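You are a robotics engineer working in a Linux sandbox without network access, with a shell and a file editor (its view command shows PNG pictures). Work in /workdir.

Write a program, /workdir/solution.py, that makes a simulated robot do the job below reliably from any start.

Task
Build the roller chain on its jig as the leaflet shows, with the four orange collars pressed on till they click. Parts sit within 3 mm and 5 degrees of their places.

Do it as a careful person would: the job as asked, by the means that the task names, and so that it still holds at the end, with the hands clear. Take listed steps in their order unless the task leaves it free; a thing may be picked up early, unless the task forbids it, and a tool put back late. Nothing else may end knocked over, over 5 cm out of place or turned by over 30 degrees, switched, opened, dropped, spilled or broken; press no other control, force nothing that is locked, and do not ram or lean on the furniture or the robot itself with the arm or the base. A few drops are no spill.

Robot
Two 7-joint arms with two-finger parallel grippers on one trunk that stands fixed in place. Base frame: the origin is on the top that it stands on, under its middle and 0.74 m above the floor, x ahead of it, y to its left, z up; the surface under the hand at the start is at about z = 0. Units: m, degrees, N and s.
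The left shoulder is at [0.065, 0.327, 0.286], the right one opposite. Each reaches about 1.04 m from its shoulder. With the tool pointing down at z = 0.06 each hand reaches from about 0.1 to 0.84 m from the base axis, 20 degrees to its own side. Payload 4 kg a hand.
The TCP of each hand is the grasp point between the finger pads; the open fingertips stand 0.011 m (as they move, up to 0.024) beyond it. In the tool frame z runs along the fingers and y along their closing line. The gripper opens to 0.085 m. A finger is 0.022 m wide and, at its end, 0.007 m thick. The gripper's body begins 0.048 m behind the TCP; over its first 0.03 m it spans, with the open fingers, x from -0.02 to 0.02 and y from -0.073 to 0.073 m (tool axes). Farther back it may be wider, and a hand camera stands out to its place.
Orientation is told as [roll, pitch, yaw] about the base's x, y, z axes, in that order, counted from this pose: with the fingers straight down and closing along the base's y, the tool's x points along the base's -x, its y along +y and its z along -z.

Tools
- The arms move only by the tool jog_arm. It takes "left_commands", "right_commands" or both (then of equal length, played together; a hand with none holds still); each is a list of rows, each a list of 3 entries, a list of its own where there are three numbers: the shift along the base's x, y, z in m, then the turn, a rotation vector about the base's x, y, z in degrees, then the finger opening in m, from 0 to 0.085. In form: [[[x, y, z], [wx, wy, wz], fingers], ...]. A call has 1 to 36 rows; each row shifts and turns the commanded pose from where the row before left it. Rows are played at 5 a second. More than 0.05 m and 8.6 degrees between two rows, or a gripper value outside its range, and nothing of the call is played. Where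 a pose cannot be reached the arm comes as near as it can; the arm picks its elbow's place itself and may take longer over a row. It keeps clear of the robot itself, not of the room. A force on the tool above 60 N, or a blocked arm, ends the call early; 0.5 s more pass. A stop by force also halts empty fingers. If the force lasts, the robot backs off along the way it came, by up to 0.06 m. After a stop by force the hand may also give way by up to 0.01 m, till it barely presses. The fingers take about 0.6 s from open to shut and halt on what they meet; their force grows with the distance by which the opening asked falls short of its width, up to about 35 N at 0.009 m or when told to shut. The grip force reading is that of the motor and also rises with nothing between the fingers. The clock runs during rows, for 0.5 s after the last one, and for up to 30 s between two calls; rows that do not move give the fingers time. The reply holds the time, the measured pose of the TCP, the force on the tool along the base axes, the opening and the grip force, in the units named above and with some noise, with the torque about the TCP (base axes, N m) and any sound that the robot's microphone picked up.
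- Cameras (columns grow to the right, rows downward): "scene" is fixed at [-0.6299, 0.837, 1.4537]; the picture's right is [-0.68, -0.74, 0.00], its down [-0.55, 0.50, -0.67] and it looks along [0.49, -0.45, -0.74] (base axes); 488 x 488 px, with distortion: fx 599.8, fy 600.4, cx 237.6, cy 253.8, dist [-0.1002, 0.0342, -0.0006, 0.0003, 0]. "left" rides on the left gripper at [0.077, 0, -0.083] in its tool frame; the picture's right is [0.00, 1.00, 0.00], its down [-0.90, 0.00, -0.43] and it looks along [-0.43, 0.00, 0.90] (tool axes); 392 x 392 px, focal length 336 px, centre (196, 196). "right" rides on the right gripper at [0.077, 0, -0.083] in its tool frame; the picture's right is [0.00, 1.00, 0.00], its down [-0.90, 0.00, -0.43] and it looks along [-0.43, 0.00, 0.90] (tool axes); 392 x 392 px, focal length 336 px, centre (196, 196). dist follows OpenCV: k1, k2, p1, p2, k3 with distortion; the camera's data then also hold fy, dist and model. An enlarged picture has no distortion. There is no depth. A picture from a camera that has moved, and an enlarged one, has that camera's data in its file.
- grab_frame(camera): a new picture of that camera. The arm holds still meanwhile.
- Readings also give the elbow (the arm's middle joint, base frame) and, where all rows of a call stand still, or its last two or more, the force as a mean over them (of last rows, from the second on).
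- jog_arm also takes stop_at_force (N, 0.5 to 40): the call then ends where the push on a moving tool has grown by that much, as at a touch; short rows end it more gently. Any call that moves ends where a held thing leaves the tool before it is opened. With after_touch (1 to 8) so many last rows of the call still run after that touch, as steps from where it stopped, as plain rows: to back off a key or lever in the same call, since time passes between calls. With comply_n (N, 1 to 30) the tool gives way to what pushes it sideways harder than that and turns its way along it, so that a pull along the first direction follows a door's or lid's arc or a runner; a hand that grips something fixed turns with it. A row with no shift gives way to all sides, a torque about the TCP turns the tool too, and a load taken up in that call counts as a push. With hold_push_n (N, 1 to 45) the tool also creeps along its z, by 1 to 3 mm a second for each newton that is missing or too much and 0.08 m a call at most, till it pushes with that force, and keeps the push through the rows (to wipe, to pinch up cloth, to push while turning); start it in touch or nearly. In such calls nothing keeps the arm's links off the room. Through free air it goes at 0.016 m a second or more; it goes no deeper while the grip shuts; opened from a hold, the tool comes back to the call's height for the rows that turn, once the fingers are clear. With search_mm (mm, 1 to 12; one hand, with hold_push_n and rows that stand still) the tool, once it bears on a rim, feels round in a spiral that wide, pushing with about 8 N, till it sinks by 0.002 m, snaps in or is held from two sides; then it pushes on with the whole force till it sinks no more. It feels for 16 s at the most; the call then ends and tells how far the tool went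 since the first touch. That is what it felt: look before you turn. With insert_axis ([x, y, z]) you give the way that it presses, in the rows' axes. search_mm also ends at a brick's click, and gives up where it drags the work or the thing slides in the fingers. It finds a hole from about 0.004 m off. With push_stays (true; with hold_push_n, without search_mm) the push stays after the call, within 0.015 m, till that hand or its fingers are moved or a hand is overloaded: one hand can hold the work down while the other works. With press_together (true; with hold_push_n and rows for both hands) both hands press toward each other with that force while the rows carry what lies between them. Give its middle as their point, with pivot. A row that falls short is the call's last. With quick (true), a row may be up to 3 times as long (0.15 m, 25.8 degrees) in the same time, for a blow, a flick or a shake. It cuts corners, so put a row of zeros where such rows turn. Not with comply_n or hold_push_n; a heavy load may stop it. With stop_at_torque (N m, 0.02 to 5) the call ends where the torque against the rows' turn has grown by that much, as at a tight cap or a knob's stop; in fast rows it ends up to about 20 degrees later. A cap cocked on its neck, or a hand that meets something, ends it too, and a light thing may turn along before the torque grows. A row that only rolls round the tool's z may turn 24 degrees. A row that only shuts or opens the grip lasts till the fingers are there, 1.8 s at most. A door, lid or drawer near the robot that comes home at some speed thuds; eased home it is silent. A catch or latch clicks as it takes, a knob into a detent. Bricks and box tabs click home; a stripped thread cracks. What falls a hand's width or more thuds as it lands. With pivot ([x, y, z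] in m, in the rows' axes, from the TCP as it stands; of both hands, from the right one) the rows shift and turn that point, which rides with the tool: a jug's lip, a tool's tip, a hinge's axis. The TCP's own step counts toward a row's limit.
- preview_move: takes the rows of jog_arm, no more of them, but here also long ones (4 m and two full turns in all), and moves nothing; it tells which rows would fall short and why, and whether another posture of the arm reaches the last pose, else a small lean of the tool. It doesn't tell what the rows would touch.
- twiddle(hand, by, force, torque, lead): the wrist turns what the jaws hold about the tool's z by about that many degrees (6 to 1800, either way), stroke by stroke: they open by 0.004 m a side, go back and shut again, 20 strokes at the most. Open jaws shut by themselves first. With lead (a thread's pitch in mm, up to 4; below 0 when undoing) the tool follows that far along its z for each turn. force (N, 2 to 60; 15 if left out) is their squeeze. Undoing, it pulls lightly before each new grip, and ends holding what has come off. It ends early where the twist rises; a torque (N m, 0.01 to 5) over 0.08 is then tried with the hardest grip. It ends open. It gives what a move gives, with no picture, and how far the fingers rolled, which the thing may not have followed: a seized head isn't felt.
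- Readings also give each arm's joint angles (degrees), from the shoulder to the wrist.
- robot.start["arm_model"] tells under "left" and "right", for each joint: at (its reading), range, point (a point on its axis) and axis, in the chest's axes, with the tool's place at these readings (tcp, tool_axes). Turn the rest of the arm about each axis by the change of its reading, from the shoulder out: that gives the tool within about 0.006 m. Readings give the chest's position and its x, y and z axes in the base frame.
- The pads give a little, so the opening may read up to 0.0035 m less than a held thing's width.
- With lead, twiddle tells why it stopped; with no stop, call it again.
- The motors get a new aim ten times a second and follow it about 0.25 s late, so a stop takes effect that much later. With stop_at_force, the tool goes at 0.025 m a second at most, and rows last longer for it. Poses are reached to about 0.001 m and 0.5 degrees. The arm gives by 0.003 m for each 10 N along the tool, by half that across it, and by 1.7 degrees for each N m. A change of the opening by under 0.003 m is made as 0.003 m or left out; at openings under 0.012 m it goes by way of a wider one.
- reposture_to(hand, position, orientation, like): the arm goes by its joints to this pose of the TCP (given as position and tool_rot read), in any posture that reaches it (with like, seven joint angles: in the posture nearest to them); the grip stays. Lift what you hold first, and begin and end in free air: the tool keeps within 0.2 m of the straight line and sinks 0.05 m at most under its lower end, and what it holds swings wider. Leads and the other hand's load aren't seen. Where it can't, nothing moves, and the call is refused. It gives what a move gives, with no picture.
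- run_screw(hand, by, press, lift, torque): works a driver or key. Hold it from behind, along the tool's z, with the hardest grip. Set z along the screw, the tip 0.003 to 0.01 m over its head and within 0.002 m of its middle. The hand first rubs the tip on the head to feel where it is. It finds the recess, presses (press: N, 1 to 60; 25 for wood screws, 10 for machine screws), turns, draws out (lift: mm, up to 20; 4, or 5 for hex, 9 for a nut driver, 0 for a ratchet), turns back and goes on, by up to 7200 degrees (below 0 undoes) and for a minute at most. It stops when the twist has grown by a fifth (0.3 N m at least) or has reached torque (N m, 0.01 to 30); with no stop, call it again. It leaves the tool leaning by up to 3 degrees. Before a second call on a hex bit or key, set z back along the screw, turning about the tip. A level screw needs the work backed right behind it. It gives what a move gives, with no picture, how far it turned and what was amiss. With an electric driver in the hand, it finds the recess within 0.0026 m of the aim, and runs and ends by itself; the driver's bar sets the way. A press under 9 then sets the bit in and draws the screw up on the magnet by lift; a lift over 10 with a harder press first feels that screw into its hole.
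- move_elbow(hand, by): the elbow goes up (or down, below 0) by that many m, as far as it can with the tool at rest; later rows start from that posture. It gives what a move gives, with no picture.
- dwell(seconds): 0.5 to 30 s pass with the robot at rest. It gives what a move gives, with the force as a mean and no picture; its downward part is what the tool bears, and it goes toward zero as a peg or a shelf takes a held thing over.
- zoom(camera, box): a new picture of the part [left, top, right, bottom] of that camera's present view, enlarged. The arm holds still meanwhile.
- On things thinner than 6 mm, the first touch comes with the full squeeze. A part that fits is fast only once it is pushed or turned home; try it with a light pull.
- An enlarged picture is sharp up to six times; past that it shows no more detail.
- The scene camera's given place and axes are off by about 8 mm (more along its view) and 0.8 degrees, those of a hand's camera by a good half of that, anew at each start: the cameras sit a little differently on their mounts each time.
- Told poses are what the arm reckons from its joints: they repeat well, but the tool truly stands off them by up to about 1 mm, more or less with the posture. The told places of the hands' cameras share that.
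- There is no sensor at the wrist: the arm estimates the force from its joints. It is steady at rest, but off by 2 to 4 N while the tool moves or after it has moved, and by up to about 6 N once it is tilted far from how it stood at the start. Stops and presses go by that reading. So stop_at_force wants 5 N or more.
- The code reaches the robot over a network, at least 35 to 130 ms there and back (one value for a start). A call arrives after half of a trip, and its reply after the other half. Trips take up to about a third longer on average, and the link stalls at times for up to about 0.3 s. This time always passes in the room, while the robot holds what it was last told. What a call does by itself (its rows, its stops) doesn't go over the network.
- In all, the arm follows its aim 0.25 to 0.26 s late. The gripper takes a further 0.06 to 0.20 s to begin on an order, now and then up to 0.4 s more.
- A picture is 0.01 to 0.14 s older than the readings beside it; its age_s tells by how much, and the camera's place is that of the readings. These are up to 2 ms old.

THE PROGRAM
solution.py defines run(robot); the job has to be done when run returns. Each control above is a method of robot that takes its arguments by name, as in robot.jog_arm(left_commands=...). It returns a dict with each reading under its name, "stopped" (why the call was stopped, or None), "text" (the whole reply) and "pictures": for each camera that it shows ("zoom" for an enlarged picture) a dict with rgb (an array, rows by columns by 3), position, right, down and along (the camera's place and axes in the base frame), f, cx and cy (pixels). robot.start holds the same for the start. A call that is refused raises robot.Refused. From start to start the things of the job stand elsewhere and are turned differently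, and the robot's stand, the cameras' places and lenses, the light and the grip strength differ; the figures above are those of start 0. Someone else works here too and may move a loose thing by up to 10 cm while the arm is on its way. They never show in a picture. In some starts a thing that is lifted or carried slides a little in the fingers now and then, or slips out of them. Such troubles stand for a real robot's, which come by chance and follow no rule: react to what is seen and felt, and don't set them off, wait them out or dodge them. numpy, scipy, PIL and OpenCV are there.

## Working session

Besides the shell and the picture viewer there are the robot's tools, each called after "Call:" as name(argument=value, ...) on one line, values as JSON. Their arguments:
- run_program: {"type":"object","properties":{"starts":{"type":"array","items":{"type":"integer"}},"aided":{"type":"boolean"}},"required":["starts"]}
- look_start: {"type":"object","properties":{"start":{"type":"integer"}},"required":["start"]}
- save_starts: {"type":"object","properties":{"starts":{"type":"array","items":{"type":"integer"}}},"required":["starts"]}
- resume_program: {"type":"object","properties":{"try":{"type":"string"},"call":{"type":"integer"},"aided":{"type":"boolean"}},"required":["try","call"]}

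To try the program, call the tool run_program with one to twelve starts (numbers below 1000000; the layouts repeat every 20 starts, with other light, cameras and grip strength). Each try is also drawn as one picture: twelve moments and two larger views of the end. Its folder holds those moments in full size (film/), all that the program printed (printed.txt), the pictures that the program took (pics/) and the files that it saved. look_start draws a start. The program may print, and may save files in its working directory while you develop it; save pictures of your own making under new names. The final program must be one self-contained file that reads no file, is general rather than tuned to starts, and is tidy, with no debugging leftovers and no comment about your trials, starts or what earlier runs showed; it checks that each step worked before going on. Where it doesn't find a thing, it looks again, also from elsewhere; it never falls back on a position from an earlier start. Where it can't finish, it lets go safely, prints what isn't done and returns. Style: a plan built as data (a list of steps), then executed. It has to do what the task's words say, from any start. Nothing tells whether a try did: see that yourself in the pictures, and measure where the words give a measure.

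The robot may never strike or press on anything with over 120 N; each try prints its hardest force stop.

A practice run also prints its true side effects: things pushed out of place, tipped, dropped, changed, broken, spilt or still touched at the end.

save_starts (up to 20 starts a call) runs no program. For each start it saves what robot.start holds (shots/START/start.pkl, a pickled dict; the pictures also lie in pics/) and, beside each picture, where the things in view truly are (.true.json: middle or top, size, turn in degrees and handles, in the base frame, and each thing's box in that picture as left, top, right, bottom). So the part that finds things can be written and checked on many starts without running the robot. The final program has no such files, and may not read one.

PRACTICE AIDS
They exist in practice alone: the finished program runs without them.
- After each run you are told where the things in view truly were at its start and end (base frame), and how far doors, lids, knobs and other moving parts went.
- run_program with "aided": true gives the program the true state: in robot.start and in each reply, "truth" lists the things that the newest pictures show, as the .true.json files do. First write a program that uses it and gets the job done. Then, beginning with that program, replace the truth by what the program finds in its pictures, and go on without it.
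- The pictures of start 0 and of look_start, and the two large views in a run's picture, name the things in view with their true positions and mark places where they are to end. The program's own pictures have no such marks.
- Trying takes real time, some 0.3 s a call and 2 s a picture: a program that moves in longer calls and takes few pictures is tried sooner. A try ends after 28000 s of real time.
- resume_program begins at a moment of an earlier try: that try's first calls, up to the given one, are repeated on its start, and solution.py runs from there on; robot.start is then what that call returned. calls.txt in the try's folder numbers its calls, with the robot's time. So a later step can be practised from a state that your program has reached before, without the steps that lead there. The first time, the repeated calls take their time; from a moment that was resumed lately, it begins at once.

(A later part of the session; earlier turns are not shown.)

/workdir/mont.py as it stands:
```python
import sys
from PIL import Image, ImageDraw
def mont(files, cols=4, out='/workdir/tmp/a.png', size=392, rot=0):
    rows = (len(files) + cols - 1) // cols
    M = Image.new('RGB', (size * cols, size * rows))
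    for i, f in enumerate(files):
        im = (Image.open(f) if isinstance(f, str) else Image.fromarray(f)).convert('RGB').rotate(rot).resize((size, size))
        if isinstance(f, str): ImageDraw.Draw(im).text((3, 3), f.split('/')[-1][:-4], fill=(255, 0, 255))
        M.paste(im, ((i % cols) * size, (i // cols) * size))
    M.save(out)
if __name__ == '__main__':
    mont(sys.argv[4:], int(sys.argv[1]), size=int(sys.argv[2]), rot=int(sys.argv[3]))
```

```bash
cd /workdir; cat src/e_arm.py src/f_job.py src/g_plan.py
```

```text
# ---------------------------------------------------------------- arms

SHOULDERS = {'left': np.array([0.06, 0.33, 0.286]), 'right': np.array([0.06, -0.33, 0.286])}
OUTWARD = {'left': 1, 'right': -1}
UPPER_ARM, FOREARM, HAND = 0.4208, 0.3144, 0.3095
NEAREST, FARTHEST = 0.252, 0.715
FINGERS_DOWN = np.diag([-1.0, 1.0, -1.0])
WIDE_OPEN = 0.085
HAND_POINTS = np.array([[0, 0.06, -0.06], [0, -0.06, -0.06], [0.085, 0, -0.085], [0, 0, -0.15], [0, 0, -HAND]])


class Aim(namedtuple('Aim', 'position yaw lean roll', defaults=(0.0, 0.0))):
    """A tool pose. The lean is about the closing line; if it is positive the camera is on the high side."""

    @classmethod
    def of(cls, pose):
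        turned = pose.R @ FINGERS_DOWN
        return cls(pose.t, pose.yaw + 180, -math.degrees(math.asin(turned[2, 0])), heading(turned[2, :0:-1]))

    @property
    def pose(self):
        return Pose(self.position, turn('z', self.yaw) @ turn('y', self.lean) @ turn('x', self.roll) @ FINGERS_DOWN)

    def shifted(self, by):
        return self._replace(position=self.position + by)

    def raised(self, by):
        return self.shifted(by * UP)

    def at_height(self, z):
        return self.raised(z - self.position[2])


def wrist_offset(side, pose):
    return pose.t - HAND * pose.R[:, 2] - SHOULDERS[side]


def joint_angles(side, pose):
    """The posture with the elbow straight up that reaches a tool pose."""
    wrist = wrist_offset(side, pose)
    span = np.linalg.norm(wrist)

    def corner(a, b, across):
        return math.degrees(math.acos(max(-1, min(1, (a * a + b * b - across * across) / (2 * a * b)))))

    elbow = 180 - corner(UPPER_ARM, FOREARM, span)
    shoulder = 90 - math.degrees(math.asin(wrist[2] / span)) - corner(UPPER_ARM, span, FOREARM)
    rest = (turn('z', heading(wrist)) @ turn('y', shoulder + elbow)).T @ pose.R @ turn('z', 180)
    sign = OUTWARD[side]
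    return [-sign * heading(wrist), shoulder, 0.0, elbow, sign * heading(rest[:, 2]),
            Pose(R=rest).tilt, sign * heading((-rest[2, 0], rest[2, 1]))]


def strain(side, aim):
    """How awkward a pose is for an arm, in the same measure as degrees of lean; infinite if out of reach."""
    pose = aim.pose
    wrist = wrist_offset(side, pose)
    span = np.linalg.norm(wrist)
    if not NEAREST <= span <= FARTHEST:
        return math.inf
    joints = joint_angles(side, pose)
    points, own = pose(HAND_POINTS), SHOULDERS[side]
    over_mast = own + wrist * max(0, min(1, -own[1] / (wrist[1] or 1e-9)))
    margins = [(min(apart(p, own) for p in points) - 0.072) / 0.03,
               (min(apart(p, own * (1, -1, 1)) for p in points) - 0.16) / 0.04,
               (min(apart(p, (0, 0)) for p in [*points, over_mast]) - 0.10) / 0.04,
               (span - NEAREST) / 0.025, (FARTHEST - span) / 0.05, (108 - abs(joints[0])) / 10,
               (joints[5] - 12) / 15, (114 - joints[5]) / 10, (160 - abs(joints[6])) / 35]
    return math.inf if min(margins) < 0 else 8 * sum(max(0, 1 - margin) ** 2 for margin in margins)


class Arm:
    """One arm with its gripper and camera. Both arms share the newest readings."""

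    def __init__(self, robot, readings, side):
        self.robot, self.readings, self.side = robot, readings, side
        self.grip = WIDE_OPEN
        self.mount = Pose()
        self.aim, self.trust = self.measured, 1

    def read(self, name):
        return self.readings[f'{self.side}_{name}']

    @property
    def measured(self):
        roll, lean, yaw = self.read('tool_rot')
        return Aim(np.array(self.read('position')), yaw, lean, roll)

    def miss(self, aim):
        """How far the tool is from an aim; a degree counts as a millimetre."""
        shift, twist = difference(self.measured.pose, aim.pose)
        return max(np.linalg.norm(shift), np.linalg.norm(twist) * MM)

    def unwound(self, aim, last_joint=None):
        """The same pose, with a yaw that counts whole turns the way the last joint does."""
        if last_joint is None:
            last_joint = joint_angles(self.side, aim.pose)[6]
        rough = heading(wrist_offset(self.side, aim.pose)) - 180 - OUTWARD[self.side] * last_joint
        return aim._replace(yaw=rough + wrap(aim.yaw - rough))

    def path(self, goals, step, swing=7.5):
        """Aims through the goals, bent round the zone that is too near the shoulder and the last joint's stop."""
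        aims = [self.unwound(self.aim, self.read('joint angles')[6])]
        for goal in goals:
            start, goal = aims[-1], self.unwound(goal)
            distance = np.linalg.norm(goal.position - start.position)
            count = max(1, math.ceil(max(distance / step, math.dist(start[1:], goal[1:]) / swing) - 1e-6))
            for share in np.arange(1, count) / count:
                aim = Aim(*(a + share * (b - a) for a, b in zip(start, goal)))
                if apart(start.position, goal.position) > 0.02 or abs(goal.yaw - start.yaw) > 20:
                    wrist = wrist_offset(self.side, aim.pose)
                    lacking = math.sqrt(max(0, NEAREST ** 2 - wrist[2] ** 2)) - math.hypot(*wrist[:2])
                    aim = aim.shifted(max(0, lacking) * level(heading(wrist)))
                    aim = aim._replace(yaw=np.clip(aim.yaw, heading(wrist) - 355, heading(wrist) - 5))
                aims.append(aim)
            aims.append(goal)
        return aims[1:]

    def rows(self, aims, rest=0):
        rows, last = [], self.aim.pose
        for aim in aims:
            shift, twist = difference(last, aim.pose)
            parts = 1 + int(max(np.linalg.norm(shift) / 0.048, np.linalg.norm(twist) / 8.4))
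            rows += [[(shift / parts).tolist(), (twist / parts).tolist(), self.grip]] * parts
            last = aim.pose
        return rows + [[[0, 0, 0], [0, 0, 0], self.grip]] * rest

    def note(self, reply):
        self.readings.update((key, value) for key, value in reply.items() if key != 'pictures')
        return reply

    def follow(self, aims, rest=3, **options):
        """Plays the aims and rests for so many rows; returns the reply of the call that ended the move."""
        rows = self.rows(aims, rest)
        for first in range(0, len(rows), 36):
            reply = self.note(self.robot.jog_arm(**{f'{self.side}_commands': rows[first:first + 36]}, **options))
            if reply['stopped']:
                self.aim, self.trust = self.measured, 1
                return reply
        self.aim = aims[-1] if aims else self.aim
        return reply

    def go(self, *goals, step=0.03, within=2.5 * MM):
        """Moves freely through the goals and makes sure that the tool has come to the last.

        Rows add up on the robot's own commanded pose, which is not told; each arrival refines what it is taken to be.
        """
        for _ in range(3):
            reply = self.follow(self.path(goals, step))
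            if reply['stopped']:
                raise Trouble(f'the {self.side} arm was stopped: {reply["stopped"]}')
            goals, miss = goals[-1:], self.miss(goals[-1])
            self.trust = min(self.trust + 1, 5) if miss < 2 * MM else 1
            twist = np.concatenate(difference(self.aim.pose, self.measured.pose)) * np.repeat((1, math.radians(1)), 3)
            self.aim = Aim.of(self.aim.pose.nudged(twist / self.trust, np.eye(3)))
            if miss < within:
                return
            log('   miss', mm(miss), self.measured, goals[-1])  #dev
        raise Trouble(f'the {self.side} arm does not reach its place')

    def reposture(self, aim):
        self.note(self.robot.reposture_to(hand=self.side, position=aim.position.tolist(),
                                          orientation=[aim.roll, aim.lean, wrap(aim.yaw)],
                                          like=joint_angles(self.side, aim.pose)))
        self.aim, self.trust = self.measured, 1

        self.grip = float(opening)
        return self.follow([], rest=3)

    def sight(self, aim):
        return Sight(aim.pose, self.mount, self.read('opening'))

    def picture(self, left=0, top=0, side=PIXELS):
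        """A new view of a square part of what the camera sees."""
        if side == PIXELS:
            picture = self.robot.grab_frame(camera=self.side)['pictures'][self.side]
        else:
            picture = self.robot.zoom(camera=self.side, box=[left, top, left + side, top + side])['pictures']['zoom']
        return View(picture, self.mount, self.read('position'), self.read('opening'))

    def look_at(self, bodies, margin):
        """A new view, enlarged to hold the bodies with a margin round them."""
        sight = self.sight(self.measured)
        pixels, depth = sight.project(np.vstack([body.pose(body.shape.skin) for body in bodies]))
        border = FOCAL * margin / depth[:, None].clip(0.03)
        low, high = (pixels - border).min(0).clip(0, PIXELS), (pixels + border).max(0).clip(0, PIXELS)
        side = int(np.clip((high - low).max(), 72, PIXELS))
        return self.picture(*(int(v) for v in np.clip((low + high - side) / 2, 0, PIXELS - side)), side)

    def quarters(self):
        """Four enlarged, overlapping views that cover all that the camera sees."""
        return [self.picture(left, top, 232) for left in (0, PIXELS - 232) for top in (0, PIXELS - 232)]


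# ---------------------------------------------------------------- the bench

HIGH = 0.34
PARKS = {side: Aim(np.array([0.33, sign * 0.58, HIGH]), -120 if sign > 0 else -210) for side, sign in OUTWARD.items()}
SURVEYS = [[('right', 0.33, 0.0), ('right', 0.33, -0.3), ('left', 0.33, 0.3), ('left', 0.33, 0.6)],
           [('right', 0.25, 0.1), ('right', 0.25, -0.15), ('right', 0.25, -0.45), ('right', 0.48, -0.4),
            ('right', 0.48, -0.1), ('left', 0.25, 0.45), ('left', 0.22, 0.7), ('left', 0.48, 0.55),
            ('left', 0.48, 0.25)]]


class Bench:
    """The two arms and what is known of the things round them."""

    def __init__(self, robot):
        readings = dict(robot.start)
        self.arms = {side: Arm(robot, readings, side) for side in SHOULDERS}
        self.arm = None
        self.jig = None
        self.stand = []
        self.loose = []
        self.built = {}
        self.held = None

    @property
    def fixed(self):
        """The stand, the jig and all that is on the jig."""
        return [*self.stand, *([Body(JIG_BAR, self.jig)] if self.jig else []), *self.built.values()]

    def use(self, side):
        """Makes an arm the working one; the other goes out of its way."""
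        if self.arm and self.arm.side != side:
            self.travel(PARKS[self.arm.side])
        self.arm = self.arms[side]

    @property
    def ceiling(self):
        """The height above which the hand and its load pass over all parts."""
        if not self.stand:
            return HIGH - 0.03
        return max([0.066] + [height_range(part)[1] for part in self.built.values()]) + 0.018

    def load(self, tool):
        """The held part, if any, as it is with the tool at that pose."""
        return [Part(self.held.kind, tool * self.held.pose)] if self.held else []

    def carried(self, aim):
        return [hand(aim.pose, self.arm.read('opening')), *self.load(aim.pose)]

    def above(self, aim, z):
        """The aim, raised as far as it takes for the hand and its load to be above that height."""
        return aim.raised(max(0, z - min(height_range(body)[0] for body in self.carried(aim))))

    def travel(self, goal):
        """Takes the working hand to a goal, over the parts and round the stand."""
        arm = self.arm

        def room(aims):
            return min(clearance(body, self.stand) for aim in aims for body in self.carried(aim))

        start, end = self.above(arm.aim, self.ceiling), self.above(goal, self.ceiling)
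        routes = [[start, end]]
        for lane in (0.30, 0.26, 0.22):
            ways = [aim.shifted((min(0, lane - aim.position[0]), 0, 0)) for aim in (start, end)]
            routes += [[start, ways[0], end], [start, ways[1], end], [start, *ways, end]]
        routes.append([self.above(arm.aim, HIGH - 0.03), self.above(goal, HIGH - 0.03)])
        wanted = min(0.025, room([start, end]) - 0.002)
        route = next((route for route in routes if room(arm.path(route, 0.03)) >= wanted), routes[-1])
        if route is not routes[0]: log('   route', next(k for k, r in enumerate(routes) if r is route), mm(wanted))  #dev
        arm.go(*route, goal, step=0.03 if self.held else 0.045, within=3 * MM)

    def vantage(self, aim, parts):
        """A place near the aim from which the camera has the parts in full sight."""
        aim = self.above(aim, self.ceiling)
        shifts = [turn('z', aim.yaw) @ (x, y, z) for z in (0, 0.03)
                  for x, y in ((0, 0), (0.03, 0), (-0.03, 0), (0.06, 0), (0, 0.055), (0, -0.055))]
        aims = [aim] + [option for option in map(aim.shifted, shifts[1:]) if strain(self.arm.side, option) < 12
                        and clearance(self.carried(option)[0], self.stand) > 0.015]
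        counts = np.array([[len(self.arm.sight(option).outline(part, self.load(option.pose))[0]) for part in parts]
                           for option in aims])
        shares = (counts / counts.max(0).clip(1)).min(1)
        return aims[np.argmax([share - 2 * math.dist(option.position, aim.position) for share, option in zip(shares, aims)])]

    def overhead(self, x, y, z):
        """The easiest aim at which the working camera looks down on a place from that height."""
        aims = [Aim.of(Aim(np.zeros(3), yaw, lean).pose) for yaw in range(0, 360, 30) for lean in (25.5, 15, 5)]
        aims = [aim.shifted(z * UP + (x, y, 0) - aim.pose(CAMERA_ON_TOOL.t)) for aim in aims]
        return min(aims, key=lambda aim: strain(self.arm.side, aim) - 0.3 * aim.lean + 3 * abs(level(aim.yaw)[0])
                   + 0.005 * abs(wrap(aim.yaw - self.arm.aim.yaw)))

    def survey(self, stops):
        """Enlarged views from high over the stops, each with the side that took it."""
        views = []
        for side, x, y in stops:
            self.use(side)
            self.arm.grip = WIDE_OPEN
            self.travel(self.overhead(x, y, HIGH + 0.115))
            views += [(side, view) for view in self.arm.quarters()]
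        return views

    def note_parts(self, views, kinds=PARTS):
        """Brings the list of loose parts up to date with what the views show."""
        found = []
        for view, kind in itertools.product(views, kinds):
            for fit in scan(view, kind, self.stand):
                part = Part(kind, fit.pose)
                found.append((fit.score, set_down(view, part, max(kind.rests) if on_tray(view, part) else 0)))
        unseen = [part for part in self.loose if part.kind not in kinds
                  or not any(view.clear(part.pose(part.shape.corners), self.stand, 12).all() for view in views)]
        self.loose = []
        for score, part in sorted(found, key=lambda item: -item[0]) + [(0, part) for part in unseen]:
            if not any(overlap(part, other) for other in [*self.loose, *self.built.values()]):
                self.loose.append(part)
                if score and len(views) > 1: log('   found', part.kind.name, mm(part.pose.t), round(part.pose.yaw), round(score, 2), truth_of(part))  #dev

    def calibrate(self, side):
        """Measures how a camera sits on its hand, by looking at the jig's ends from several sides."""
        self.use(side)
        arm, across = self.arm, self.jig.yaw % 180 + 90

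        def usable(station, wishes):
            post = Part(POST, self.jig * Pose((math.copysign(0.125, station), 0, JIG_TOP)))
            aims = [Aim(self.jig((station, 0, z)), across + yaw, lean) for yaw, lean, z in wishes]
            return [(aim, station) for aim in aims if strain(side, aim) < 8
                    and arm.sight(aim).clear(post.pose(post.shape.corners)).all()
                    and clearance(hand(aim.pose, WIDE_OPEN), self.stand) > 0.02]

        turns = [(yaw, 0, 0.105) for yaw in range(0, 360, 60)]
        near = max((0.1, -0.1), key=lambda station: len(usable(station, turns)) - apart(self.jig((station, 0, 0)), SHOULDERS[side]))
        stops = usable(near, turns) + usable(near, [(yaw, -15, 0.1) for yaw in (90, 270, 0)])[:1]
        stops += usable(near, [(yaw, lean, 0.22) for lean in (20, 0) for yaw in (270, 90, 0)])[:1]
        stops.sort(key=lambda stop: arm.unwound(stop[0]).yaw)
        far = [(yaw, lean, 0.105) for lean in (0, 15, -15) for yaw in (270, 90, 0, 315, 45)]
        stops += (usable(-near, far) + usable(-0.6 * near, far))[:2]
        views = []
        for aim, station in stops:
            self.travel(aim)
            fixtures = [part for part in jig_parts(self.jig).values()
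                        if apart(part.pose.t, self.jig((math.copysign(0.1, station), 0, 0))) < 0.03]
            views.append(arm.look_at(fixtures, 0.014))
        arm.mount, jig, scores = calibrate(views, self.jig)
        log('mount', side, mm(arm.mount.t), Rotation.from_matrix(arm.mount.R).as_rotvec(degrees=True), 'jig', mm(jig.t), round(jig.yaw, 2), np.round(scores, 2))  #dev
        if np.median(scores) < 0.5:
            raise Trouble(f'the {side} camera does not show the jig clearly')
        self.jig = jig

    def prepare(self):
        """Finds the stand, the jig and the parts, and calibrates both cameras."""
        for arm in self.arms.values():
            arm.go(arm.aim.at_height(HIGH + 0.03), step=0.045, within=0.02)
        for side, arm in self.arms.items():
            arm.reposture(PARKS[side])
        views = []
        for stops in SURVEYS:
            views += self.survey(stops)
            self.stand, self.jig = (find([view for _, view in views]) for find in (find_stand, find_jig))
            if self.stand and self.jig:
                break
        else:
            raise Trouble("the jig or the leaflet's stand is nowhere to be seen")
        log('jig', mm(self.jig.t), self.jig.yaw, 'stand', mm(self.stand[1].pose.t), self.stand[1].pose.yaw)  #dev
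        for side in ('right', 'left'):
            self.calibrate(side)
        for side, view in views:
            view.set_mount(self.arms[side].mount)
        self.stand = find_stand([view for _, view in views]) or self.stand
        self.jig = self.jig.shifted(-self.jig.t[2] * UP)
        self.built = jig_parts(self.jig)
        self.note_parts([view for _, view in views])


# ---------------------------------------------------------------- the plan

# station: mm along the jig from its middle. height: mm of the part's foot over the table when it is home.
# supports: what it goes onto. push: N with which it is pressed home, or 0 if it slides on freely.
Step = namedtuple('Step', 'name kind station height supports push')

PLAN = [
    Step('pin 1', PIN, -75, 18, ('spike 1',), 0),
    Step('pin 2', PIN, -25, 18, ('spike 2',), 0),
    Step('pin 3', PIN, 25, 18, ('spike 3',), 0),
    Step('pin 4', PIN, 75, 18, ('spike 4',), 0),
    Step('lower plate 1-2', PLATE, -50, 22.5, ('pin 1', 'pin 2'), 0),
    Step('lower plate 3-4', PLATE, 50, 22.5, ('pin 3', 'pin 4'), 0),
    Step('inner link A-1', LINK, -100, 26.7, ('post A', 'pin 1'), 0),
    Step('inner link 2-3', LINK, 0, 26.7, ('pin 2', 'pin 3'), 0),
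    Step('inner link 4-B', LINK, 100, 26.7, ('pin 4', 'post B'), 0),
    Step('upper plate 1-2', PLATE, -50, 57.3, ('pin 1', 'pin 2'), 0),
    Step('upper plate 3-4', PLATE, 50, 57.3, ('pin 3', 'pin 4'), 0),
    Step('collar 1', COLLAR, -75, 62.4, ('pin 1',), 32),
    Step('collar 2', COLLAR, -25, 62.4, ('pin 2',), 32),
    Step('collar 3', COLLAR, 25, 62.4, ('pin 3',), 32),
    Step('collar 4', COLLAR, 75, 62.4, ('pin 4',), 32),
    Step('peg 1', PEG, -75, 48.3, ('collar 1',), 0),
    Step('peg 4', PEG, 75, 48.3, ('collar 4',), 0),
]
```

```bash
cd /workdir; cat src/h_work.py; cat src/dev.py; cat body.py; cat off.py ed.py
```

```text
# ---------------------------------------------------------------- fetching and seating

Grasp = namedtuple('Grasp', 'cost side part aim')

TRIES = 4
LEANS = sorted(range(-45, 46, 3), key=abs)
ON_TABLE = spread((10, 10, 10), (0.1, 0.1, 10))
ON_JIG = spread((2, 2, 0.3), (0.3, 0.3, 2))
JUST_PUT = spread((2, 2, 3), (3, 3, 3))


def grip_aim(part, yaw, lean):
    """Where the tool is when it grips a loose part, with the fingertips clear of what the part rests on."""
    kind, foot = part.kind, height_range(part)[0]
    aim = Aim(part.pose(kind.grip_height * UP), yaw, lean)
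    aim = aim.shifted((kind.grip_depth - fingertip(kind.width)) * aim.pose.R[:, 2])
    on_spacer = kind is PLATE and foot > 0.015
    floor = foot + (-8 if on_spacer else 1 if kind is PLATE else 2) * MM
    return aim.raised(max(0, floor - height_range(fingers(aim.pose, kind.width))[0]))


def lean_cost(aim):
    return max(aim.lean, -1.3 * aim.lean) / 2 + 2 * abs(aim.roll)


class Job(Bench):
    """Carries out the steps of the plan."""

    def __init__(self, robot):
        super().__init__(robot)
        self.tried = []

    def seat(self, step):
        """The pose of the step's part when it is home, from where its supports were last seen."""
        tops = [self.built[name].pose(self.built[name].kind.height * UP) for name in step.supports]
        yaw = heading(tops[1] - tops[0]) if len(tops) == 2 else self.jig.yaw
        return Pose((*np.mean(tops, axis=0)[:2], step.height * MM), turn('z', yaw))

    def entry(self, step):
        """How far above its seat the step's part first meets its supports."""
        return max(height_range(self.built[name])[1] for name in step.supports) - step.height * MM

    def easiest(self, side, aims, opening, others, rise):
        """Of the aims, the one that costs least to come down to from so much higher, with its cost."""
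        costs = [lean_cost(aim) + strain(side, aim) + strain(side, aim.raised(rise)) / 2
                 + 0.01 * abs(wrap(aim.yaw - self.arms[side].aim.yaw)) for aim in aims]
        best = math.inf, None
        for cost, aim in sorted(zip(costs, aims), key=lambda item: item[0]):
            if cost >= best[0]:
                break
            near = [other for other in others if apart(other.pose.t, aim.position) < 0.2]
            hands = [hand(aim.raised(z).pose, opening) for z in (0, rise / 2)]
            room = min(min(clearance(body, near), clearance(body, self.stand) - 0.006) for body in hands)
            if room > 0.3 * MM:
                best = min(best, (cost + max(0, 6 - room / MM), aim), key=lambda item: item[0])
        return best

    def seating(self, side, step, held):
        """The best tool pose at which a part that is held in that way is home, with its cost."""
        spins = range(0, 360, 15) if step.kind.round else (0, 180)
        aims = [Aim.of(self.seat(step) * Pose(R=turn('z', spin)) * held.inverse()) for spin in spins]
        aims = [aim.raised(max(0, JIG_TOP + MM - height_range(fingers(aim.pose, step.kind.width))[0])) for aim in aims]
        return self.easiest(side, aims, step.kind.width + 0.012, self.built.values(), self.entry(step) + 0.02)

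    def has_failed(self, side, aim):
        """Whether much the same grip was tried in vain in this step."""
        return any(grasp.side == side and apart(grasp.aim.position, aim.position) < 0.006
                   and abs(wrap(grasp.aim.yaw - aim.yaw)) < 20 and abs(grasp.aim.lean - aim.lean) < 5
                   for grasp in self.tried)

    def choose(self, step):
        """The part, arm and grip that suit both the place where the part lies and its seat."""
        best = Grasp(math.inf, None, None, None)
        for lean, side, part in itertools.product(LEANS, self.arms, self.loose):
            cost = (side != self.arm.side) * 3 + 8 * max(0, -OUTWARD[side] * part.pose.t[1])
            if part.kind is not step.kind or cost + abs(lean) >= best.cost:
                continue
            yaws = range(0, 360, 15) if part.kind.round else (part.pose.yaw, part.pose.yaw + 180)
            others = [other for other in self.loose + self.fixed if other is not part]
            aims = [aim for aim in (grip_aim(part, yaw, lean) for yaw in yaws) if not self.has_failed(side, aim)]
            picking, aim = self.easiest(side, aims, part.kind.opening, others, 0.06)
            if cost + picking < best.cost:
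                cost += picking + self.seating(side, step, aim.pose.inverse() * part.pose)[0]
                best = min(best, Grasp(cost, side, part, aim), key=lambda grasp: grasp.cost)
        if best.part is None:
            raise Trouble(f'no {step.kind.name} is known that an arm can take')
        return best

    def pinpoint(self, part):
        """Measures a loose part from close by."""
        view = self.arm.look_at([part], 0.008)
        poses = [part.pose.shifted((z - part.pose.t[2]) * UP) for z in part.kind.rests]
        fit = locate([view], part.shape, poses, 0.008, ON_TABLE)
        rest = min(part.kind.rests, key=lambda z: abs(z - fit.pose.t[2]))
        log('   pinpoint', mm(fit.pose.t), round(fit.pose.yaw, 1), round(fit.score, 2), truth_of(Part(part.kind, fit.pose)))  #dev
        if abs(rest - fit.pose.t[2]) < 4 * MM:
            fit = fit._replace(pose=set_down(view, Part(part.kind, fit.pose), rest).pose)
        if fit.score < 0.45 or not has_colour(view, Part(part.kind, fit.pose)):
            raise Trouble(f'the {part.kind.name} is not where it was')
        return Part(part.kind, fit.pose)

    def lacking(self, kind):
        """How many more parts of a kind the plan needs than are known."""
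        needed = sum(step.kind is kind and step.name not in self.built for step in PLAN)
        return needed - sum(part.kind is kind for part in self.loose)

    def search(self, kind):
        """Looks for missing parts: first from over the hand's place, then over the whole bench."""
        here = [(self.arm.side, *self.arm.aim.position[:2])]
        for stop in here + sorted(itertools.chain(*SURVEYS), key=lambda stop: apart(stop[1:], here[0][1:])):
            if self.lacking(kind) <= 0:
                return
            log('  search', kind.name, stop)  #dev
            self.note_parts([view for _, view in self.survey([stop])], [kind])
            if stop is not here[0]: break  #dev

    def fetch(self, step):
        """Picks up a part for the step."""
        self.search(step.kind)
        kind, grasp = step.kind, self.choose(step)
        log('  grasp', round(grasp.cost, 1), grasp.side, grasp.aim)  #dev
        self.use(grasp.side)
        self.tried.append(grasp)
        arm, part = self.arm, grasp.part
        arm.grip = kind.opening

        def aim_at(part):
            yaw = grasp.aim.yaw + (0 if kind.round else wrap(part.pose.yaw - grasp.aim.yaw, 180))
            return grip_aim(part, yaw, grasp.aim.lean)

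        self.travel(self.above(grasp.aim, self.ceiling))
        self.loose.remove(part)
        part = self.pinpoint(part)
        arm.go(self.above(aim_at(part), height_range(part)[1] + 0.018), step=0.015)
        part = self.pinpoint(part)
        aim = aim_at(part)
        if arm.follow(arm.path([aim.at_height(arm.aim.position[2] - 0.006), aim], 0.004), stop_at_force=10)['stopped']:
            raise Trouble(f'the fingers met something beside the {kind.name}')
        if arm.miss(aim) > 3 * MM:
            raise Trouble(f'the {arm.side} arm does not reach the {kind.name}')
        tool = arm.measured.pose
        arm.set_grip(0)
        log('   gripped', mm(arm.read('opening')), arm.read('grasp_force'), arm.read('contact_force'), 'miss', mm(tool.t - aim.position))  #dev
        self.held = Part(kind, tool.inverse() * part.pose)
        self.check_grip()
        arm.go(aim.raised(0.004), aim.raised(0.028), step=0.006)

    def holds(self):
        return self.held is not None and -4.5 * MM < self.arm.read('opening') - self.held.kind.width < 2 * MM

    def check_grip(self):
        if not self.holds():
            raise Trouble(f'the fingers do not hold the {self.held.kind.name}')

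    def measure_held(self):
        """Measures how the held part sits in the fingers."""
        self.check_grip()
        kind = self.held.kind
        for margin in (0.01, 0.035):
            view = self.arm.look_at(self.load(self.arm.measured.pose), margin)
            fit = locate_held(view, *self.load(view.tool))
            point = Pose(self.held.pose(kind.grip_height * UP))  #dev
            new = view.tool.inverse() * fit.pose  #dev
            log('   held', round(fit.score, 2), fit.count, 'moved', mm(new(kind.grip_height * UP) - point.t), Rotation.from_matrix(new.R @ self.held.pose.R.T).as_rotvec(degrees=True).round(1), truth_of(Part(kind, fit.pose)))  #dev
            if fit.score > 0.5:
                self.held = Part(kind, view.tool.inverse() * fit.pose)
                return
        raise Trouble(f'the {kind.name} does not show in the fingers')

    def measure_supports(self, step):
        """Measures what the step's part goes onto."""
        view = self.arm.look_at([self.built[name] for name in step.supports], 0.005)
        for name in step.supports:
            part = self.built[name]
            others = [other for other in self.built.values() if other is not part] + self.load(view.tool)
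            fit = locate([view], part.shape, [part.pose], 0.003, ON_JIG, others)
            log('   support', name, round(fit.score, 2), fit.count, mm(self.jig.inverse()(fit.pose(part.kind.height * UP))), round(fit.pose.tilt, 1))  #dev
            if fit.score > 0.4:
                self.built[name] = Part(part.kind, fit.pose)
            elif name not in FIXTURES:
                raise Trouble(f'{name} does not show in its place')

    def insert(self, step):
        """Brings the held part home."""
        arm, entry = self.arm, self.entry(step)
        cost, aim = self.seating(arm.side, step, self.held.pose)
        if aim is None:
            raise Trouble(f'the {arm.side} arm cannot bring the {step.kind.name} home as it is held')
        log('  seating', round(cost, 1), aim)  #dev
        spin = (self.seat(step).inverse() * aim.pose * self.held.pose).yaw

        def home():
            return Aim.of(self.seat(step) * Pose(R=turn('z', spin)) * self.held.pose.inverse())

        self.travel(self.vantage(aim, [self.built[name] for name in step.supports]))
        self.measure_held()
        self.measure_supports(step)
        arm.go(self.above(home(), self.ceiling), home().raised(entry + 0.009), step=0.012)
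        self.measure_held()
        aim = home()
        arm.go(aim.raised(entry + 0.004), step=0.003)
        least = max(0.3 * MM, JIG_TOP + MM - height_range(fingers(aim.pose, step.kind.width))[0])
        heights = [*np.arange(entry + 0.003, entry - 0.004, -0.001), *np.arange(entry - 0.005, 0.004, -0.003)]
        heights = [z for z in heights if z > least + 0.002] + [least + 0.002, least + 0.001, least]
        if step.push:
            heights = np.arange(entry + 0.003, -0.016, -0.001)
        log('   start', mm(arm.measured.position - aim.position), arm.read('contact_force'))  #dev
        reply = arm.follow([aim.raised(z) for z in heights], stop_at_force=step.push or 9)
        left = arm.measured.position[2] - aim.position[2]
        log('   end', mm(arm.measured.position - aim.position), arm.read('contact_force'), arm.read('moment'), mm(arm.read('opening')))  #dev
        if step.push and not reply['stopped']:
            arm.follow(arm.path([aim.raised(left)], 0.005))
        if 'snap' not in reply['text'] if step.push else left > min(6 * MM, entry - 3 * MM):
            raise Trouble(f'the {step.kind.name} did not go home')

    def let_go(self):
        arm, kind = self.arm, self.held.kind
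        arm.set_grip(kind.width + 0.012)
        self.held = None
        arm.go(arm.aim.raised(0.02), step=0.006, within=0.004)

    def inspect(self, step):
        """Makes sure that the step's part is in its seat."""
        seat = self.seat(step)
        part = Part(step.kind, seat)
        self.travel(self.vantage(self.arm.aim, [part]))
        view = self.arm.look_at([part], 0.006)
        fit = locate([view], part.shape, [seat.shifted(z * MM * UP) for z in (0, 3, 6)], 0.004, JUST_PUT, self.built.values())
        off = fit.pose(part.shape.middle) - part.middle
        log('   inspect', round(fit.score, 2), fit.count, mm(off), round(fit.pose.tilt, 1), round(wrap(fit.pose.yaw - seat.yaw), 1), truth_of(part))  #dev
        if fit.score < 0.4 or np.linalg.norm(off) > 2.5 * MM or fit.pose.tilt > 4:
            raise Trouble(f'{step.name} is not in its seat')
        self.built[step.name] = part

    def back_off(self):
        """Takes the hand straight up after a trouble; fingers that hold nothing are opened first."""
        arm = self.arm
        arm.follow([], rest=2)
        if self.held and not self.holds():
            arm.set_grip(max(self.held.kind.opening, arm.read('opening') + 0.006))
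            self.held = None
        arm.follow(arm.path([self.above(arm.aim, self.ceiling)], 0.006))

    def carry_out(self, step):
        """Does a step, with a new try after each trouble."""
        log('STEP', step.name, round(time.process_time()))  #dev
        self.tried = []
        for _ in range(TRIES):
            try:
                if not self.held:
                    self.fetch(step)
                self.insert(step)
                self.let_go()
                return self.inspect(step)
            except Trouble as trouble:
                print(f'{step.name}: {trouble}')
                log('  RETRY', trouble)  #dev
                self.back_off()
        raise Trouble(f'{step.name} could not be put in place')


# ================= development hooks =================
import pickle, os, sys, time
np.set_printoptions(precision=4, suppress=True, linewidth=200)
_LOG = open('log.txt', 'w') if os.environ.get('OFFLINE') is None else sys.stdout
_N = {'call': 0, 'view': 0, 'clock': 0, 'truth': None}
def log(*a):
    print(f"[c{_N['call']:<4d} v{_N['view']:<3d} {_N['clock']:6.1f}]", *a, file=_LOG); _LOG.flush()
def mm(v): return np.round(np.array(v) * 1000, 1).tolist()
Aim.__repr__ = lambda a: f'<{mm(a.position)} y{wrap(a.yaw):.1f} l{a.lean:.1f} r{a.roll:.1f}>'
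NAME = {PIN: 'chain pin', PLATE: 'outer plate', LINK: 'inner link', COLLAR: 'snap collar', PEG: 'carrier peg'}
def truth_of(part):
    ts = [t for t in _N['truth'] or [] if t['name'] == NAME.get(part.kind)]
    if not ts: return ''
    t = min(ts, key=lambda t: np.linalg.norm(part.middle - t['centre']))
    return f"err{mm(part.middle - t['centre'])} tilt {t['tilt']}"
class Spy:
    def __init__(s, robot): s.r = robot; s.start = robot.start; s.Refused = robot.Refused; _N['truth'] = robot.start.get('truth')
    def __getattr__(s, name):
        def call(**kw):
            _N['call'] += 1; _N['kw'] = kw
            r = getattr(s.r, name)(**kw)
            _N['clock'] = r.get('clock', _N['clock'])
            if r.get('truth'): _N['truth'] = r['truth']
            extra = [l for l in r['text'].split('\n') if l and not l.startswith(('left_', 'right_', 'left joints', 'right joints', 'chest', 'clock', 'every row', 'pictures'))]
            if name not in ('zoom', 'grab_frame') and (extra or r['stopped']): log('   >', name, str(r['stopped'])[:120], '|', ' / '.join(l for l in extra if not l.startswith('stopped in'))[:400], mm(r['left_position' if 'left_commands' in kw else 'right_position']))
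            return r
        return call
_view_init = View.__init__
def _spy_view(self, picture, mount, tcp, opening):
    _view_init(self, picture, mount, tcp, opening)
    self.raw = np.asarray(picture['rgb']); self.n = _N['view']; _N['view'] += 1
    if os.environ.get('OFFLINE') is None:
        ok, png = cv2.imencode('.png', self.raw)
        pickle.dump(dict(pic={k: v for k, v in picture.items() if k != 'rgb'}, png=png, mount=(mount.t, mount.R), tcp=tcp, opening=opening, call=_N['call'], truth=_N['truth']), open(f'v{self.n:03d}.pkl', 'wb'))
View.__init__ = _spy_view
def load_view(run, n, mount=None):
    d = pickle.load(open(f'{run}/v{n:03d}.pkl', 'rb'))
    v = View(dict(d['pic'], rgb=cv2.imdecode(d['png'], cv2.IMREAD_UNCHANGED)), mount or Pose(*d['mount']), d['tcp'], d['opening'])
    v.n = n; v.call = d['call']; v.truth = d['truth']
    return v
def overlay(view, bodies=(), others=(), k=2):
    im = cv2.resize(view.raw.astype(np.uint8), None, fx=k, fy=k, interpolation=cv2.INTER_CUBIC)
    for b in bodies:
        for u, v in view.outline(b, [o for o in list(bodies) + list(others) if o is not b])[1]:
            cv2.circle(im, (int(((u + .5) * k - .5) * 16), int(((v + .5) * k - .5) * 16)), 14, (255, 0, 255), -1, cv2.LINE_AA, 4)
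    cv2.putText(im, str(view.n), (4, 22), 0, 0.8, (255, 0, 0), 2)
    return im
KINDS = {k.name: k for k in (*PARTS, POST, SPIKE)}
def _enc(o):
    if isinstance(o, Pose): return ('Pose', o.t, o.R)
    if isinstance(o, Part): return ('Part', o.kind.name, _enc(o.pose))
    if isinstance(o, Body): return ('Body', 'STAND_FACE' if o.shape is STAND_FACE else 'STAND_BACK', _enc(o.pose))
    if isinstance(o, Aim): return ('Aim', tuple(o))
    if isinstance(o, list): return ['list'] + [_enc(x) for x in o]
    if isinstance(o, dict): return {k: _enc(x) for k, x in o.items()}
    return ('raw', o)
def _dec(o):
    if isinstance(o, dict): return {k: _dec(x) for k, x in o.items()}
    if o[0] == 'list': return [_dec(x) for x in o[1:]]
    if o[0] == 'Pose': return Pose(o[1], o[2])
    if o[0] == 'Part': return Part(KINDS[o[1]], _dec(o[2]))
    if o[0] == 'Body': return Body(globals()[o[1]], _dec(o[2]))
    if o[0] == 'Aim': return Aim(*o[1])
    return o[1]
def save_state(job, index):
    d = dict(job={k: _enc(getattr(job, k)) for k in ('jig', 'stand', 'loose', 'built', 'held')}, side=job.arm.side, index=index,
             arms={s: {k: _enc(getattr(a, k)) for k in ('grip', 'mount', 'aim')} for s, a in job.arms.items()}, readings={k: v for k, v in job.arm.readings.items() if k not in ('pictures', 'truth')})
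    pickle.dump(d, open(f'state_{_N["call"]}.pkl', 'wb'))
def load_state(job, path):
    d = pickle.load(open(path, 'rb'))
    for k, v in d['job'].items(): setattr(job, k, _dec(v))
    for s, a in d['arms'].items():
        for k, v in a.items(): setattr(job.arms[s], k, _dec(v))
    job.arm = job.arms[d['side']]
    return d['index']
def offline_job(path):
    class R: start = pickle.load(open(path, 'rb'))['readings']; Refused = Exception
    job = Job(R); return job, load_state(job, path)
def run(robot):
    import resource
    robot = Spy(robot)
    job = Job(robot)
    try:
        job.prepare()
        for index, step in enumerate(PLAN):
            save_state(job, index)
            job.carry_out(step)
        job.travel(PARKS[job.arm.side])
        log('DONE')
    except Trouble as t:
        log('TROUBLE', t); print('TROUBLE', t)
    log('rss', resource.getrusage(resource.RUSAGE_SELF).ru_maxrss // 1024, 'cpu', time.process_time())
import os
os.environ['OFFLINE']='1'
import glob
src=''.join(open(f).read() for f in sorted(glob.glob('/workdir/src/[a-y]_*.py')))+open('/workdir/src/dev.py').read()
exec(compile(src,'all','exec'),globals())
from mont import mont
def sub(f,a,b):
    f='/workdir/src/'+f
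    s=open(f).read(); assert s.count(a)==1,(f,a,s.count(a)); open(f,'w').write(s.replace(a,b))
def between(f,a,b,new):
    f='/workdir/src/'+f
    s=open(f).read(); assert s.count(a)==1,(f,a,s.count(a)); i=s.index(a); j=s.index(b,i+1) if b else len(s); open(f,'w').write(s[:i]+new+s[j:])
```

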